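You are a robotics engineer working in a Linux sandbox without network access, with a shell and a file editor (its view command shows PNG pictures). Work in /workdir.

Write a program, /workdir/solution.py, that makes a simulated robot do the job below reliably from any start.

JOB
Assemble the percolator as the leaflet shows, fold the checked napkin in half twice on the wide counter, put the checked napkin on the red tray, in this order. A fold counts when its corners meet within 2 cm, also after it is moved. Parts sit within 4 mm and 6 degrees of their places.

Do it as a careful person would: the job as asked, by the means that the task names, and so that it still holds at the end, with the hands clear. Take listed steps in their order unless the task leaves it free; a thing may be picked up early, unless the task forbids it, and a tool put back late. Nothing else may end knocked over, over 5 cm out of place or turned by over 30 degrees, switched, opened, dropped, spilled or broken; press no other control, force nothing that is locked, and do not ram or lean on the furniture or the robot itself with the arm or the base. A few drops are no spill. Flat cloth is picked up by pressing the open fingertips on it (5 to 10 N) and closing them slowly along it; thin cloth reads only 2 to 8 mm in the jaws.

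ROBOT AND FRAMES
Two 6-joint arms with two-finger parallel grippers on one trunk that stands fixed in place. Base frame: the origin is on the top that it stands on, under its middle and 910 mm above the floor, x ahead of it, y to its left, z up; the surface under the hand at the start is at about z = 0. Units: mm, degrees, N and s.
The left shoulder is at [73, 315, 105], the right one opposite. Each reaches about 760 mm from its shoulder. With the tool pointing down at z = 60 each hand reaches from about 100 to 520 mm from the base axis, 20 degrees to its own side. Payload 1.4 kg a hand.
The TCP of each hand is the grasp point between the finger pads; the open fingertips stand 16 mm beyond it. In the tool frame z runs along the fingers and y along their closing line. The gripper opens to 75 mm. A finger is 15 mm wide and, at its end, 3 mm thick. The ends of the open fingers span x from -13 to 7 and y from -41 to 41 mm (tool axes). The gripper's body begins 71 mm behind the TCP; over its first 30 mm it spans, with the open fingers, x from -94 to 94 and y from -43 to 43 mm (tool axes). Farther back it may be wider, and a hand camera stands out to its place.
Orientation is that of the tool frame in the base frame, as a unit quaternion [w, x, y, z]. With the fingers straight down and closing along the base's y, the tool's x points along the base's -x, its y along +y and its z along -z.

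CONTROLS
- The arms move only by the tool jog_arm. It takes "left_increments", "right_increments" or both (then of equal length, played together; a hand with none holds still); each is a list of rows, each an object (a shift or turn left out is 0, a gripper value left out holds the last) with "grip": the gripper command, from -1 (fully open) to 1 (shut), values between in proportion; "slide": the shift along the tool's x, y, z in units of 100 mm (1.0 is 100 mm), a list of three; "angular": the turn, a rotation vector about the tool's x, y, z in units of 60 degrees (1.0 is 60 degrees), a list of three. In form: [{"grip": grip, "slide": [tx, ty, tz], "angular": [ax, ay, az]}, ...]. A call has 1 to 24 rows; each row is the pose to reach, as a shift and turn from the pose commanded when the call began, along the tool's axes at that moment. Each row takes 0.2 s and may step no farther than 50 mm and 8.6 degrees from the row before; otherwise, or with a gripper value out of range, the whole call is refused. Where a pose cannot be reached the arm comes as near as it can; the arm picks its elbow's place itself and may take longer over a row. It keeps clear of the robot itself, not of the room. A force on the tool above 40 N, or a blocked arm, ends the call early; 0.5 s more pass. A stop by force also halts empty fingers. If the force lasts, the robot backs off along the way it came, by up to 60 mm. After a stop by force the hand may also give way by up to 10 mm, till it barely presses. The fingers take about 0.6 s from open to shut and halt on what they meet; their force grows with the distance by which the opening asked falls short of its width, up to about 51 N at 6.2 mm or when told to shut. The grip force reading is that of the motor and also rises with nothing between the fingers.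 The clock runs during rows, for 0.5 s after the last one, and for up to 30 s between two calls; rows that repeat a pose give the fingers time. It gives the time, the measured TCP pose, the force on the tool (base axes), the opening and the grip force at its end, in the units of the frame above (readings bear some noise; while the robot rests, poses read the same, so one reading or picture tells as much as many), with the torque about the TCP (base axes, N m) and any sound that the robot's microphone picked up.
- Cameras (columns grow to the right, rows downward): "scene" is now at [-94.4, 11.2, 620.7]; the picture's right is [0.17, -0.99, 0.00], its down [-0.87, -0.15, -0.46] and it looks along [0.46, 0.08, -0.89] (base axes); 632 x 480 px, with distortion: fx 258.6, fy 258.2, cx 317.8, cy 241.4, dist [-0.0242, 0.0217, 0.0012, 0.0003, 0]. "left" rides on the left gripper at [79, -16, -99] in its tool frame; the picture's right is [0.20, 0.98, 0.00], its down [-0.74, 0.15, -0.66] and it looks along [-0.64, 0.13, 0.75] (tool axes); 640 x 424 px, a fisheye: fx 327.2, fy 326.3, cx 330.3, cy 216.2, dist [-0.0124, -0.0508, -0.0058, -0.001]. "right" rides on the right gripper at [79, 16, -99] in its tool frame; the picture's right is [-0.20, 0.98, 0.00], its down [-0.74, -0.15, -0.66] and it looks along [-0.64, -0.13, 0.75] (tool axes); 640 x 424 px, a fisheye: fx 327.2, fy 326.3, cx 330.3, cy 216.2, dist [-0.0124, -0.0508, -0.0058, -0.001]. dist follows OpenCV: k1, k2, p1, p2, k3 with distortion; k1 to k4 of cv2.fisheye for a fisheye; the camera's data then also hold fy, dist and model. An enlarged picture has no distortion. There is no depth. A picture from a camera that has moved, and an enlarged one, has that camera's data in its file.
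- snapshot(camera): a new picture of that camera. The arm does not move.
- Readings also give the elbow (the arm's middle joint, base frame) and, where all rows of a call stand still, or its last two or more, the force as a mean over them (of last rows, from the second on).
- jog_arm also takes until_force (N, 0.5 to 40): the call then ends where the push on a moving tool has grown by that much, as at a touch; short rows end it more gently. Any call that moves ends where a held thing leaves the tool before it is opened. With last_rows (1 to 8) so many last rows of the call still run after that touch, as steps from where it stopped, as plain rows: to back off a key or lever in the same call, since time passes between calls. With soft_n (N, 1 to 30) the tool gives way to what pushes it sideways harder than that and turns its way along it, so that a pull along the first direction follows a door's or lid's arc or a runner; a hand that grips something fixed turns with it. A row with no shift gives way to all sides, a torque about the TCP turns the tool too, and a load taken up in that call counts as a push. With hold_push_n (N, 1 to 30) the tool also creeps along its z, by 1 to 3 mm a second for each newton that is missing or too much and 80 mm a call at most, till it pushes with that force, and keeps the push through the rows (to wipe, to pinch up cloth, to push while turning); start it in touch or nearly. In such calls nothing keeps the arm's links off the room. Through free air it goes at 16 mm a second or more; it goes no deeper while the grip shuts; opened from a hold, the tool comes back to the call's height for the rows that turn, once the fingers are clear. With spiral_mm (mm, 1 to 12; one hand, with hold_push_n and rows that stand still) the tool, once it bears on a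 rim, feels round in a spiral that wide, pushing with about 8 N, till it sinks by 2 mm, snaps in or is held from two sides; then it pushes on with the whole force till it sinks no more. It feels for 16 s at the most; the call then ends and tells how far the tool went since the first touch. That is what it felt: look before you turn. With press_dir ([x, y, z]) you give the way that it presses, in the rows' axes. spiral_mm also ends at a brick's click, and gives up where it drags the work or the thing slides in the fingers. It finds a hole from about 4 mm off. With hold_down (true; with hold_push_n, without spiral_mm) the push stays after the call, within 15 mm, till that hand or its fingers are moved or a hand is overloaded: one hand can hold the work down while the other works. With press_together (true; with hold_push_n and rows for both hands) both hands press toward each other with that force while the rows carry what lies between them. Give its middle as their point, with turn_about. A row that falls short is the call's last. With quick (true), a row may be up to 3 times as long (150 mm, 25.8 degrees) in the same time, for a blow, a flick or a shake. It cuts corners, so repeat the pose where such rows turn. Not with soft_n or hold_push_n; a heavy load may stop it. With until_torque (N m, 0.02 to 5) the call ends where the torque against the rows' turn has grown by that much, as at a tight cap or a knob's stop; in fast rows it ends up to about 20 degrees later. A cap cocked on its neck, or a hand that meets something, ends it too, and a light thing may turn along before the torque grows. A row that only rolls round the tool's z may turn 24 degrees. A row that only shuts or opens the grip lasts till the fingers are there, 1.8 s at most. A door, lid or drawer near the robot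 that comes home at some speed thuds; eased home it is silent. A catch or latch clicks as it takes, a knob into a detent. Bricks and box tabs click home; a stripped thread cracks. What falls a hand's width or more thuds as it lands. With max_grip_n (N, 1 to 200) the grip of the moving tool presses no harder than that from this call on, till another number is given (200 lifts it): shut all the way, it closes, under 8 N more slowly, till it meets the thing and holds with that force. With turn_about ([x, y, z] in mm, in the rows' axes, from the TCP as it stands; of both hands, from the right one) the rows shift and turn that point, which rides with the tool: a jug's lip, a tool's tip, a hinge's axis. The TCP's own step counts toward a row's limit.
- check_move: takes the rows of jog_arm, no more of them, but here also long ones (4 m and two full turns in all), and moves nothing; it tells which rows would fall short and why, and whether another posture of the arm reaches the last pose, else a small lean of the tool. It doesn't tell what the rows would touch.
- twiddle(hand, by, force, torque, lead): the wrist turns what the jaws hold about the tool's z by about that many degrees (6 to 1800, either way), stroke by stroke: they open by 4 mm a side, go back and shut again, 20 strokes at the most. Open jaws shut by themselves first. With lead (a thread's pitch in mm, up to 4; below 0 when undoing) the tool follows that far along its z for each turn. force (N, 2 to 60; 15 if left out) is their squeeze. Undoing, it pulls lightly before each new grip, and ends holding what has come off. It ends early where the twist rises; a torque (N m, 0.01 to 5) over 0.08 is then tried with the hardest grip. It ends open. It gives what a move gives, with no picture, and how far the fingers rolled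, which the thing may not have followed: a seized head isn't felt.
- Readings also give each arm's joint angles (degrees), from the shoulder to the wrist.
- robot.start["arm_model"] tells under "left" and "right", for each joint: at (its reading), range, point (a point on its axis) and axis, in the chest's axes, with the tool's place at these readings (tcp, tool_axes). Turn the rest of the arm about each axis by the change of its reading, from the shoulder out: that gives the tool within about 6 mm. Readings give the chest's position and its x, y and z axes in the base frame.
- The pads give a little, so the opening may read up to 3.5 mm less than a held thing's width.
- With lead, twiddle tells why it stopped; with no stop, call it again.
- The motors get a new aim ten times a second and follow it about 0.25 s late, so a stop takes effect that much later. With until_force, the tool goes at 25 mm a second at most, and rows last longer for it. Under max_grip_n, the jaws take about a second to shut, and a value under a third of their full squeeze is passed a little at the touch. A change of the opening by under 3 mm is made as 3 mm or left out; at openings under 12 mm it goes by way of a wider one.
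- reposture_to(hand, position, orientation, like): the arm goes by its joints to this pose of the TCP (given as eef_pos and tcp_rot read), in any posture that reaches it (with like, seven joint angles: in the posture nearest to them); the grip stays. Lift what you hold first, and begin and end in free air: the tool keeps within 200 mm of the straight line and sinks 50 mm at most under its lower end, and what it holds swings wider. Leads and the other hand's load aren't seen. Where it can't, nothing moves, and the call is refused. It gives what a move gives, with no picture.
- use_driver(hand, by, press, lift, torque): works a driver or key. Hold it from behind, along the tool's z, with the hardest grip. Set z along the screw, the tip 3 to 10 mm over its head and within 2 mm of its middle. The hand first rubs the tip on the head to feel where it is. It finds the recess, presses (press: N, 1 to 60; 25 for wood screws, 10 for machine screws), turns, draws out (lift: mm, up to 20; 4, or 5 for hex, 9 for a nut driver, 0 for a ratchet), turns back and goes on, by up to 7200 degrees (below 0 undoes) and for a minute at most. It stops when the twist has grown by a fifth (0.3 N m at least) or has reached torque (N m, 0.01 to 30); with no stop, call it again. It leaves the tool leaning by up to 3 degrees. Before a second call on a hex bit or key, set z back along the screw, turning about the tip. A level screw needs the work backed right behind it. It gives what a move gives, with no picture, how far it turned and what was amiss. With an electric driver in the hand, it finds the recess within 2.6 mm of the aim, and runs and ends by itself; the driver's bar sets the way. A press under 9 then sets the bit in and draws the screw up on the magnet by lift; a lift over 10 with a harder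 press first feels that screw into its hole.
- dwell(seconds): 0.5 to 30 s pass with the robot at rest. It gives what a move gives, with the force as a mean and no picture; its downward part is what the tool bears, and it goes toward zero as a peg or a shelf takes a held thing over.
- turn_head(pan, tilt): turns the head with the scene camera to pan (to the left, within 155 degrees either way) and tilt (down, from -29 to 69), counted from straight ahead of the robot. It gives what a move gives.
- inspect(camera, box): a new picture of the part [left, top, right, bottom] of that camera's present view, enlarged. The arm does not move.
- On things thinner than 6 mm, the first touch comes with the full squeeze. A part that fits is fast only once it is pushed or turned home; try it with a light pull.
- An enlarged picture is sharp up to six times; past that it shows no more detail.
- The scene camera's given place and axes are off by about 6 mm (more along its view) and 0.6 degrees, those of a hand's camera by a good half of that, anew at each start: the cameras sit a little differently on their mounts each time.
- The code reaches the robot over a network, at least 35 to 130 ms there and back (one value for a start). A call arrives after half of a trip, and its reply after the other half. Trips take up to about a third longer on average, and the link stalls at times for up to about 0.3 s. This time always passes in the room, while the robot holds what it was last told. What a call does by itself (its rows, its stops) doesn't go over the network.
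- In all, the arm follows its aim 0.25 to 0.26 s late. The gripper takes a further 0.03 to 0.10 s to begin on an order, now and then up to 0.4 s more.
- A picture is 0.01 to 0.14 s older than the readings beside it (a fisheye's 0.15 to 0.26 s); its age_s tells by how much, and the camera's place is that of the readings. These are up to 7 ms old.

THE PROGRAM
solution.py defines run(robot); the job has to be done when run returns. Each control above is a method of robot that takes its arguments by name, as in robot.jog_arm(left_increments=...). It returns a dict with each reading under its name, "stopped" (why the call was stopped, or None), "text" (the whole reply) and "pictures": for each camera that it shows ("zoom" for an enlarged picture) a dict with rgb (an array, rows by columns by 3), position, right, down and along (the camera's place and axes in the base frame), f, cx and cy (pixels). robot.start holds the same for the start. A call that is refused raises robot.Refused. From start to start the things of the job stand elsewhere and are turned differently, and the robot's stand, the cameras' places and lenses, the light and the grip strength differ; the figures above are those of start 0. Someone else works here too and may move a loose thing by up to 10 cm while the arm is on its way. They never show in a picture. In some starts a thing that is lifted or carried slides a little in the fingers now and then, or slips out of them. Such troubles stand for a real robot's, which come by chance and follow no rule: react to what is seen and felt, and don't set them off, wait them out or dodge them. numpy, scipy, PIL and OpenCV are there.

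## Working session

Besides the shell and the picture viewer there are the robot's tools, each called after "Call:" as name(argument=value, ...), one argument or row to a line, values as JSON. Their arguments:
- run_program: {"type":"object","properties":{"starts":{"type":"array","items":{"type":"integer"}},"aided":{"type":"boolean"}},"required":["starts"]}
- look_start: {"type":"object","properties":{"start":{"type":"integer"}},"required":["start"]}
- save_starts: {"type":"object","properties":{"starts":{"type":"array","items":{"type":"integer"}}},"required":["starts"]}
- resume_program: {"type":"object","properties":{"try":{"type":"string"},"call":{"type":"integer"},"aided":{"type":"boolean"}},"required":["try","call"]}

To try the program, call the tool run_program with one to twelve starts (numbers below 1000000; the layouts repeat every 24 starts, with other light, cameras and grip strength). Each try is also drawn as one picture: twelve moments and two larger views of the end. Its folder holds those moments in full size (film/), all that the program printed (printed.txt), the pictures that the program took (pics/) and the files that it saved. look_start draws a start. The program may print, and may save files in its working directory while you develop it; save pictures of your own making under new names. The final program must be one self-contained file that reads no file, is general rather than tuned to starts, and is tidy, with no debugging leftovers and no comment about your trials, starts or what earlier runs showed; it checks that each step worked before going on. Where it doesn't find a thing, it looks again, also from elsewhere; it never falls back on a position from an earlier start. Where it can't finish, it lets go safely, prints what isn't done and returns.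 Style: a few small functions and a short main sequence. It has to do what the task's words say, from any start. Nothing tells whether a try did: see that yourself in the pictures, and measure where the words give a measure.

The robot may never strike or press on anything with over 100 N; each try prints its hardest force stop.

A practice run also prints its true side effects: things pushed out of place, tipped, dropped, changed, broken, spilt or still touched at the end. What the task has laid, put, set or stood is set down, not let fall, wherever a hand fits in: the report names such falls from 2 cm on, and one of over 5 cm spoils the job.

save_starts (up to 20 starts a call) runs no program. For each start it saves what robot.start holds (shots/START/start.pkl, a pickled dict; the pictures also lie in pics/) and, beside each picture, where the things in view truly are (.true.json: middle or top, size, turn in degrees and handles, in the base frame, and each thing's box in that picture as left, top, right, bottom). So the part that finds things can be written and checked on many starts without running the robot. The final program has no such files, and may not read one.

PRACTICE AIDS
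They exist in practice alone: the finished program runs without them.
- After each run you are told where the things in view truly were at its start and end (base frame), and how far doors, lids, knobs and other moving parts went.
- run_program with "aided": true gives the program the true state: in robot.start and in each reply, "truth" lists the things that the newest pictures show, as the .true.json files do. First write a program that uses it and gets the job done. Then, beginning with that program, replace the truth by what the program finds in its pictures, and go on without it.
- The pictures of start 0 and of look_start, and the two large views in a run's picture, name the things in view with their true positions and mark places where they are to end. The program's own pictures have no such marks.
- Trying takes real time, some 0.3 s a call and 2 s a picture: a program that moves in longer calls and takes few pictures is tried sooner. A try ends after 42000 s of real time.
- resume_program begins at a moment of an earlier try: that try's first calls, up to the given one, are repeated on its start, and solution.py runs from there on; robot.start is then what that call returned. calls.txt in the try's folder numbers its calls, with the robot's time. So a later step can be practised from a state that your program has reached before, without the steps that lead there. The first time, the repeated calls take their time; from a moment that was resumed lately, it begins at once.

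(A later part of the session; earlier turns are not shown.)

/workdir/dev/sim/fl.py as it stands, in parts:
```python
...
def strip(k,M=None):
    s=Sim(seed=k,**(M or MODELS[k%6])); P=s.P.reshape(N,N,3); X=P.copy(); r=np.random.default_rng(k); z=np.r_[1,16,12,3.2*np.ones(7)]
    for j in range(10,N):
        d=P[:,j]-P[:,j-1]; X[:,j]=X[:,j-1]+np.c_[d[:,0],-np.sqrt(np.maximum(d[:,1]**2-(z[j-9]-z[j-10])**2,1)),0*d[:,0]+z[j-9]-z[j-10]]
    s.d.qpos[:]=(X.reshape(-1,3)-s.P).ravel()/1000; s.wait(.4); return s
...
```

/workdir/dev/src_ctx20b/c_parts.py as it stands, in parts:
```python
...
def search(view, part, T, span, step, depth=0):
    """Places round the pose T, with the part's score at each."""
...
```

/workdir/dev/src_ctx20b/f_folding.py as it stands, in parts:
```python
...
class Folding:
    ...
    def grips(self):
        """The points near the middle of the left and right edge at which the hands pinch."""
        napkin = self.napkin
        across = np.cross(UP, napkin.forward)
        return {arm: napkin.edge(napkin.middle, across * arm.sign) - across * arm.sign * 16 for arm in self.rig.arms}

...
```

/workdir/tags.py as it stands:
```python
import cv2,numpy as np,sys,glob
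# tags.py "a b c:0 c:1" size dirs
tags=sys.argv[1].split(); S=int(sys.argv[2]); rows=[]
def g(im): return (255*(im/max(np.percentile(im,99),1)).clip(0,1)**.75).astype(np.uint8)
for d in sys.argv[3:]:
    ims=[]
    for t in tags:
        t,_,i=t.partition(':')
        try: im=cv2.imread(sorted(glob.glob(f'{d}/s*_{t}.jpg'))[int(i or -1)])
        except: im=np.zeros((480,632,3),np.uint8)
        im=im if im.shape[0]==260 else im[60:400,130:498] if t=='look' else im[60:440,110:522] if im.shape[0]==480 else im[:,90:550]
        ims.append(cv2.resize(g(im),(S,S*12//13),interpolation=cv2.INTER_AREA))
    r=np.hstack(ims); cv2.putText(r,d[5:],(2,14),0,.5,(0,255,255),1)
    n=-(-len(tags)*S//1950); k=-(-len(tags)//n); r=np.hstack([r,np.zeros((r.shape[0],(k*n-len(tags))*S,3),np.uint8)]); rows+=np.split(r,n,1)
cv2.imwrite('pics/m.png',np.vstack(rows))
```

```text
truly, at the start (base frame, mm): percolator middle [355.0, 202.0, 58.0], turned 6.0 degrees; pump stem middle [195.0, 376.0, 56.0], turned 176.0 degrees; coil spring middle [263.0, 428.0, 12.0], turned 176.0 degrees; coffee strainer middle [320.0, 362.0, 22.0], turned 176.0 degrees; spreader disc middle [329.0, 494.0, 10.0], turned 176.0 degrees; percolator lid middle [205.0, 494.0, 24.0], turned 176.0 degrees; checked napkin middle [373.0, -142.0, 0.0], its own corners [[209.0, 47.0, 1.0], [188.0, -295.0, 1.0], [529.0, -323.0, 1.0], [550.0, 19.0, 1.0]], 100% lying open; wide counter top [400.0, 120.0, 0.0], turned -90.0 degrees; red tray top [259.0, 432.0, 4.0], turned 176.0 degrees; microwave door middle [481.0, -443.0, 144.0], turned to 0.0 degrees (shut 0.0, open 100.0); microwave stop button middle [258.0, -427.0, 47.0], slid to -0.0 (shut 0.0, open 2.0); red tray middle [259.0, 432.0, 6.0], turned 176.0 degrees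; microwave start button middle [214.0, -427.0, 47.0], slid to -0.0 (shut 0.0, open 2.0); orange t-shirt middle [195.0, 844.0, 2.0], its own corners (two of the hem, then the upper outer ends) [[362.0, 1075.0, 2.0], [29.0, 1075.0, 2.0], [-57.0, 729.0, 3.0], [447.0, 729.0, 3.0]], the middle of its top edge [195.0, 641.0, 2.0], 100% lying open; microwave turntable middle [472.0, -614.0, 49.0], turned to 0.0 degrees (shut 0.0, open 90.0); toaster cancel button middle [-10.0, -445.0, 38.0], slid to -0.0 (shut 0.0, open 2.0)
truly, at the end (base frame, mm): percolator middle [355.0, 202.0, 58.0], turned 5.0 degrees; percolator lid middle [365.0, 203.0, 129.0], turned 105.0 degrees; checked napkin middle [180.0, 112.0, 3.0], its own corners [[237.0, 20.0, 4.0], [245.0, 16.0, 1.0], [239.0, 11.0, 2.0], [226.0, 16.0, 3.0]], 27% lying open; wide counter top [400.0, 120.0, 0.0], turned -90.0 degrees; red tray top [259.0, 432.0, 4.0], turned 176.0 degrees; red tray middle [259.0, 432.0, 6.0], turned 176.0 degrees; microwave time dial middle [236.0, -418.0, 149.0], turned to 0.0 degrees (shut 0.0, open 330.0); microwave door middle [481.0, -443.0, 144.0], turned to 0.0 degrees (shut 0.0, open 100.0); glass dish middle [425.0, -628.0, 296.0], turned 180.0 degrees; microwave stop button middle [258.0, -427.0, 47.0], slid to -0.0 (shut 0.0, open 2.0); microwave start button middle [214.0, -427.0, 47.0], slid to -0.0 (shut 0.0, open 2.0); percolator leaflet middle [606.0, 335.0, 133.0], turned -104.0 degrees
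truly, parts that move: microwave door turns from 0 (shut) to 100 (open) degrees: 0 at the start, 0 to 0 on the way, 0 at the end; microwave stop button slides from 0 (shut) to 2 (open) mm: -0 at the start, -0 to -0 on the way, -0 at the end; microwave start button slides from 0 (shut) to 2 (open) mm: -0 at the start, -0 to -0 on the way, -0 at the end; microwave turntable turns from 0 (shut) to 90 (open) degrees: 0 at the start, 0 to 0 on the way, 0 at the end; toaster cancel button slides from 0 (shut) to 2 (open) mm: -0 at the start, -0 to -0 on the way, -0 at the end; microwave time dial turns from 0 (shut) to 330 (open) degrees: 0 at the start, 0 to 0 on the way, 0 at the end; toaster browning dial turns from 0 (shut) to 250 (open) degrees: 100 at the start, 100 to 100 on the way, 100 at the end; toaster lever slides from 0 (shut) to 76 (open) mm: -0 at the start, -0 to -0 on the way, -0 at the end

start 155: the program ran to its end; ended at 701 s after 540 calls; force stops 0; side effects: none; picture: runs/143_start155/film.png
truly, at the start (base frame, mm): percolator middle [404.0, 77.0, 58.0], turned 5.0 degrees; pump stem middle [363.0, 315.0, 56.0], turned -113.0 degrees; coil spring middle [336.0, 396.0, 12.0], turned -113.0 degrees; coffee strainer middle [417.0, 429.0, 22.0], turned -113.0 degrees; spreader disc middle [295.0, 480.0, 10.0], turned -113.0 degrees; percolator lid middle [254.0, 362.0, 24.0], turned -113.0 degrees; checked napkin middle [370.0, -179.0, 0.0], its own corners [[169.0, -30.0, 1.0], [223.0, -369.0, 1.0], [562.0, -322.0, 1.0], [508.0, 17.0, 1.0]], 100% lying open; wide counter top [400.0, 70.0, 0.0], turned -90.0 degrees; red tray top [330.0, 393.0, 4.0], turned -113.0 degrees; red tray middle [330.0, 393.0, 6.0],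 turned -113.0 degrees; microwave door middle [481.0, -493.0, 144.0], turned to 0.0 degrees (shut 0.0, open 100.0); microwave time dial middle [236.0, -468.0, 149.0], turned to 0.0 degrees (shut 0.0, open 330.0); microwave stop button middle [258.0, -477.0, 47.0], slid to -0.0 (shut 0.0, open 2.0); percolator leaflet middle [710.0, 234.0, 133.0], turned -89.0 degrees; microwave turntable middle [472.0, -663.0, 49.0], turned to 0.0 degrees (shut 0.0, open 90.0)
truly, at the end (base frame, mm): percolator middle [415.0, 111.0, 58.0], turned -49.0 degrees; percolator lid middle [421.0, 104.0, 129.0], turned 110.0 degrees; checked napkin middle [322.0, 387.0, 8.0], its own corners [[392.0, 303.0, 5.0], [359.0, 271.0, 5.0], [355.0, 273.0, 6.0], [350.0, 289.0, 8.0]], 29% lying open; wide counter top [400.0, 70.0, 0.0], turned -90.0 degrees; red tray top [330.0, 393.0, 4.0], turned -113.0 degrees; microwave time dial middle [236.0, -468.0, 149.0], turned to 0.0 degrees (shut 0.0, open 330.0); microwave door middle [481.0, -493.0, 144.0], turned to 0.0 degrees (shut 0.0, open 100.0); microwave stop button middle [258.0, -477.0, 47.0], slid to -0.0 (shut 0.0, open 2.0); red tray middle [330.0, 393.0, 6.0], turned -113.0 degrees; microwave start button middle [214.0, -477.0, 47.0], slid to -0.0 (shut 0.0, open 2.0); glass dish middle [425.0, -678.0, 296.0], turned 180.0 degrees
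truly, parts that move: microwave door turns from 0 (shut) to 100 (open) degrees: 0 at the start, 0 to 0 on the way, 0 at the end; microwave time dial turns from 0 (shut) to 330 (open) degrees: 0 at the start, 0 to 0 on the way, 0 at the end; microwave stop button slides from 0 (shut) to 2 (open) mm: -0 at the start, -0 to -0 on the way, -0 at the end; microwave turntable turns from 0 (shut) to 90 (open) degrees: 0 at the start, 0 to 0 on the way, 0 at the end; microwave start button slides from 0 (shut) to 2 (open) mm: -0 at the start, -0 to -0 on the way, -0 at the end; toaster cancel button slides from 0 (shut) to 2 (open) mm: -0 at the start, -0 to -0 on the way, -0 at the end; toaster browning dial turns from 0 (shut) to 250 (open) degrees: 100 at the start, 100 to 100 on the way, 100 at the end
```

```bash
cd /workdir
for d in runs/143_*; do echo "== ${d#runs/143_}"; grep -h "^lay\|FAILED\|^assembled" $d/out.txt | cut -c1-150 | tr '\n' ';'; echo; grep -c "^scrape r" $d/out.txt | tr '\n' ' '; grep -c "^scrape l" $d/out.txt | tr '\n' ' '; python3 - $d <<'E'
import re,sys
L=[l for l in open(sys.argv[1]+'/out.txt') if l.startswith('look')]
f1=[l for l in L if re.search(r'gaps( \d+){2} \[\[',l)]; f2=[l for l in L if re.search(r'gaps( \d+){6} \[\[',l)]
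print('f1',re.search(r'\[\[.*\]\]',f1[-1])[0],'#'+f1[-1].split('#')[1].strip(),'f2',re.search(r'\[\[.*\]\]',f2[0])[0],*[f"{max(map(int,re.search(r'gaps((?: [0-9]+){6})',l)[1].split()))}#{l.split('#')[1].strip()}" for l in f2])
E
done; python3 - <<'E'
import cv2,glob,numpy as np
rows=[]
for t in 'zy':
    ims=[]
    for d in sorted(glob.glob('runs/143_*')):
        im=cv2.imread(f'{d}/s999_{t}.jpg'); im=np.zeros((480,632,3),np.uint8) if im is None else im
        im=cv2.resize(im[50:450,100:532],(300,277),interpolation=cv2.INTER_AREA); cv2.putText(im,d[-3:],(2,14),0,.5,(0,255,255),1); ims.append(im)
    rows+=[np.hstack(ims[:6]),np.hstack(ims[6:])]
cv2.imwrite('pics/m.png',np.vstack(rows))
E
```

```text
== start144
assembled # 198;lay 261:254/131 264:27=10,2 283:240/137 284:21=10,-4;
1 1 f1 [[-8,2],[-12,-2]] #349 f2 [[0,7],[4,-7],[-5,-6],[1,6]] 16#436 16#440 15#482 14#526 14#563 16#582 15#605
== start145
assembled # 204;lay 277:230/133 362:-66=-90,-148 292:222/94 290:60=-70,-38 283:241/94 272:67=-39,-12 283:249/94 269:68=-65,-33;
2 1 f1 [[-11,3],[-12,-5]] #339 f2 [[68,0],[-60,1],[-68,3],[60,-3]] 136#490 136#494 136#524 133#595 146#616 144#644
== start146
assembled # 190;lay 279:240/134 274:24=1,-12;
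2 1 f1 [[-5,0],[-9,0]] #332 f2 [[-9,24],[9,-10],[-2,-13],[1,-1]] 39#432 39#436 38#477 37#529 21#550
== start147
assembled # 230;lay 258:250/131 259:28=10,8 278:239/135 275:21=6,-1;
1 1 f1 [[-8,10],[-10,5]] #325 f2 [[0,0],[5,-8],[-1,1],[-5,7]] 18#411 18#415 18#453 18#502 18#533 27#554
== start148
assembled # 182;lay 280:226/131 289:5=-14,46 321:197/120 340:14=-16,48 348:179/110 339:51=-41,-204 339:191/89 330:69=73,83;
3 1 f1 [[-3,3],[-5,1]] #259 f2 [[13,6],[-7,-4],[-20,-4],[14,2]] 36#433 36#437 35#487 42#536 38#567 34#587 44#612
== start149
assembled # 169;lay 284:232/129 277:27=-16,-13 317:206/118 315:35=-11,-12 316:214/109 315:41=-5,-10;
2 1 f1 [[-9,8],[-11,1]] #263 f2 [[13,16],[1,-19],[-7,-13],[-7,16]] 45#390 45#394 47#425 45#476 40#518 47#537
== start150
assembled # 165;lay 284:229/132 282:22=-9,-22 292:229/120 282:32=1,-17 290:236/117 283:33=1,10;
2 1 f1 [[-10,8],[-11,1]] #307 f2 [[4,34],[-3,-36],[-10,-34],[9,36]] 74#452 74#456 76#490 79#539 83#574 67#593 64#616
== start151
assembled # 173;lay 260:253/131 255:30=10,14 283:240/136 275:23=11,9 295:236/143 290:13=5,3;FAILED stopped in row 1 (left hand): the force on the tool passed its limit at 41 N (the readings are from after the stop); the commanded pose is now ;
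1 1 f1 [[-7,5],[-9,3]] #295 f2 [[-2,0],[5,-6],[1,-1],[-3,8]] 16#393 16#397 16#440 16#479
== start152
assembled # 166;lay 279:241/129 261:33=0,-8;
2 1 f1 [[-7,-2],[-8,-4]] #313 f2 [[5,0],[-4,8],[-10,-5],[9,-3]] 22#420 22#424 22#473 22#506 22#547 34#566 34#591
== start153
assembled # 174;lay 268:244/132 268:19=-8,-8 278:243/121 284:23=-6,-11;
2 1 f1 [[-8,1],[-11,-1]] #317 f2 [[9,-4],[10,-6],[2,-6],[-21,17]] 39#432 39#436 38#461 39#514 58#533
== start154
assembled # 165;lay 266:242/130 267:21=5,6;FAILED stopped in row 1 (left hand): the force on the tool passed its limit at 52 N (the readings are from after the stop); the commanded pose is now ;
1 1 f1 [[-7,5],[-9,3]] #270 f2 [[4,2],[2,-8],[-4,-4],[-2,10]] 18#343 18#347 19#376 18#425 19#454
== start155
assembled # 171;lay 262:251/130 258:28=8,10;
1 1 f1 [[-6,7],[-8,6]] #300 f2 [[7,4],[-1,-9],[-7,-3],[2,8]] 18#369 18#373 17#409 17#458 18#489 51#508 48#539[ WARN:0@0.043] global loadsave.cpp:275 findDecoder imread_('runs/143_start151/s999_y.jpg'): can't open/read file: check file path/integrity
[ WARN:0@0.048] global loadsave.cpp:275 findDecoder imread_('runs/143_start154/s999_y.jpg'): can't open/read file: check file path/integrity
```

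View /workdir/pics/m.png

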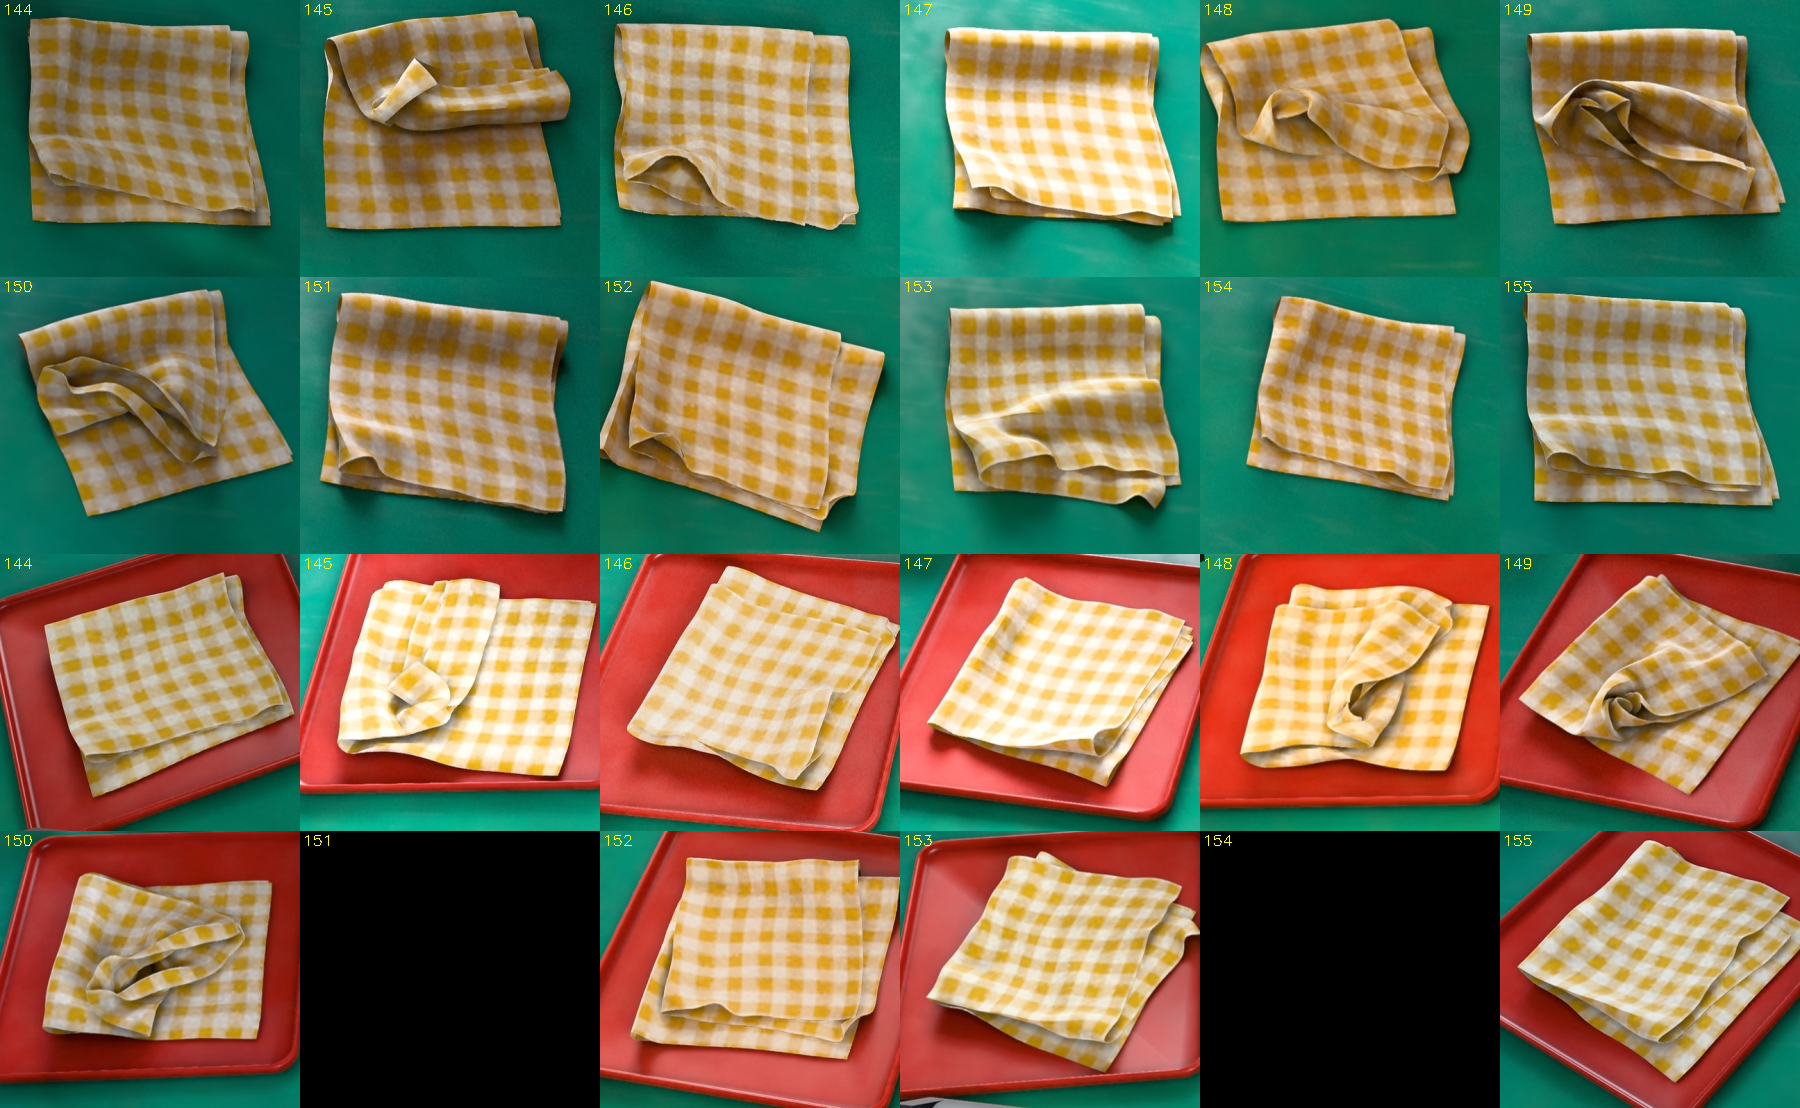

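```bash
cd /workdir
for d in runs/143_*; do echo -n "${d#runs/143_start} "; grep -h "^scrape" $d/out.txt | cut -c8- | tr '\n' ';'; echo; done; python3 - <<'E'
import cv2,glob,numpy as np
def g(im): return (255*(im/max(np.percentile(im,99),1)).clip(0,1)**.75).astype(np.uint8)
cols=[]
for n in (144,147,151,154,155,145,146,148,149,150,152,153):
    d=f'runs/143_start{n}'; ims=[cv2.resize(g(cv2.imread(sorted(glob.glob(f'{d}/s*_{t}.jpg'))[0])[110:380,160:480]),(320,240),interpolation=cv2.INTER_AREA) for t in 'ab']
    c=np.vstack(ims); cv2.putText(c,str(n),(2,14),0,.5,(0,255,255),1); cols.append(c)
cv2.imwrite('pics/m.png',np.vstack([np.hstack(cols[:6]),np.hstack(cols[6:])]))
E
```

```text
144 r [5,0,(-29,8),(-36,22)] 1.40 48 [[-7,-2,16],[4,-2,9]];l [4,-1,(-26,4),(-59,35)] 1.80 36;
145 r [7,4,(-21,10),(-33,22)] 1.30 12 [[-2,-48,54],[6,-3,8]];r [6,1,(-22,11),(-24,22)] 2.00 43 [[-5,-3,0],[7,-3,-11]];l [6,-1,(-28,6),(-53,39)] 2.00 37;
146 r [5,1,(-28,9),(-33,20)] 1.60 12 [[-4,-48,54],[0,-3,15]];r [6,1,(-15,8),(-15,17)] 2.30 39 [[-3,-2,6],[0,-2,7]];l [3,0,(-31,4),(-60,33)] 1.60 34;
147 r [5,0,(-29,11),(-34,24)] 1.70 50 [[-7,-2,13],[-3,-2,9]];l [1,3,(-28,3),(-54,30)] 1.40 46;
148 r [5,-1,(-24,7),(-37,23)] 1.60 14 [[1,-41,54],[-1,3,15]];r [5,0,(-21,12),(-27,24)] 1.80 8 [[6,-48,55],[2,3,10]];r [4,1,(-23,9),(-32,23)] 2.10 45 [[-2,3,19],[3,3,8]];l [4,-1,(-29,4),(-52,21)] 1.80 38;
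149 r [6,1,(-23,8),(-27,21)] 1.00 13 [[-4,-49,52],[1,-3,9]];r [5,0,(-23,11),(-23,22)] 2.10 47 [[3,-3,-2],[2,-2,-6]];l [1,1,(-32,4),(-59,31)] 2.00 42;
150 r [5,0,(-22,8),(-31,22)] 1.50 13 [[-1,-49,52],[1,-3,16]];r [6,3,(-21,12),(-18,23)] 2.20 47 [[-3,-3,2],[1,-3,7]];l [0,-4,(-29,5),(-55,35)] 2.00 45;
151 r [6,1,(-29,9),(-37,23)] 1.50 48 [[-6,-2,15],[-2,-2,10]];l [4,0,(-24,3),(-54,32)] 1.50 35;
152 r [6,1,(-29,11),(-28,22)] 1.60 9 [[2,-50,52],[5,-3,15]];r [6,0,(-27,3),(-21,13)] 1.90 46 [[-8,-3,11],[-4,-2,10]];l [4,0,(-33,14),(-67,39)] 1.90 44;
153 r [4,1,(-27,8),(-30,19)] 1.40 6 [[5,-50,48],[-1,-2,6]];r [6,0,(-18,9),(-20,20)] 1.90 43 [[2,-2,10],[-3,-1,3]];l [5,0,(-34,9),(-62,37)] 1.90 48;
154 r [6,2,(-24,9),(-33,22)] 1.90 48 [[-4,-1,11],[2,-1,7]];l [6,1,(-28,8),(-61,41)] 2.20 46;
155 r [5,-1,(-31,8),(-34,20)] 1.50 41 [[-9,-3,13],[-4,-2,8]];l [3,2,(-32,3),(-70,36)] 1.80 46;
```

View /workdir/pics/m.png

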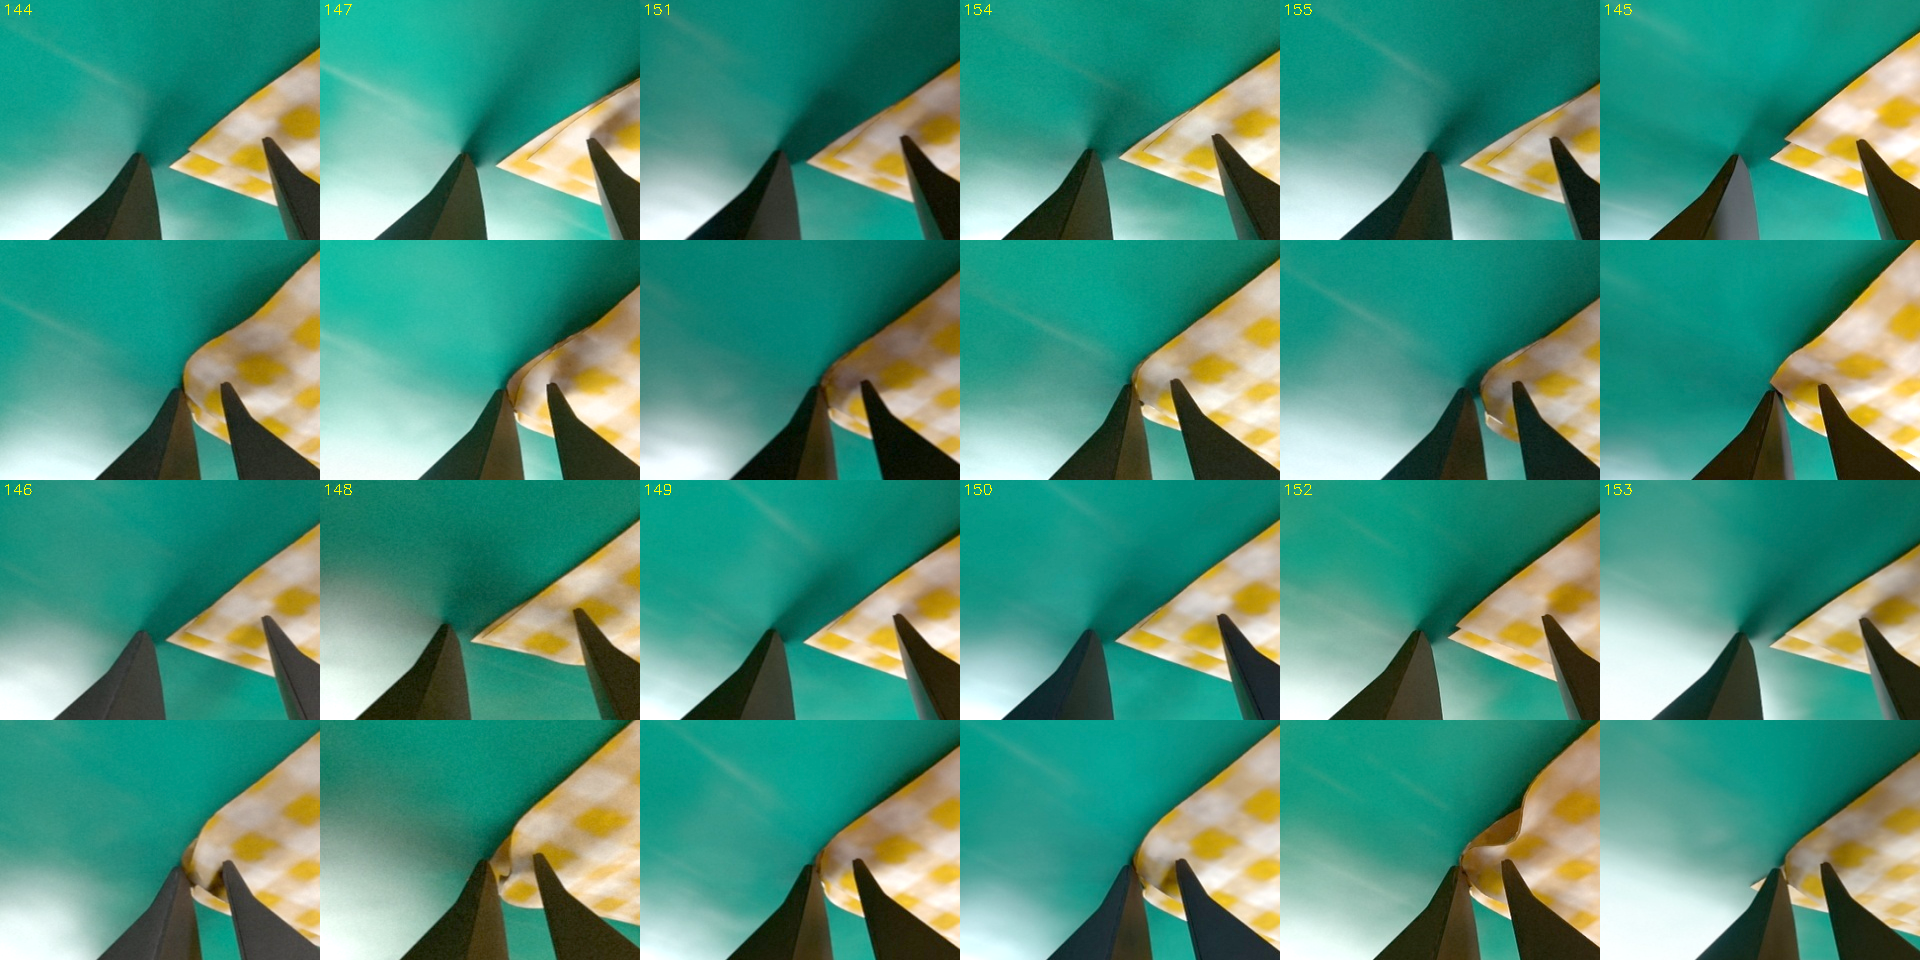

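```bash
cd /workdir && python3 tags.py "c:-1 L:0 L:1 R:0 L:-1 R:-1 d:0 d:1" 240 runs/143_start{145,149,150,146,153,154}
```

```text
(no output)
```

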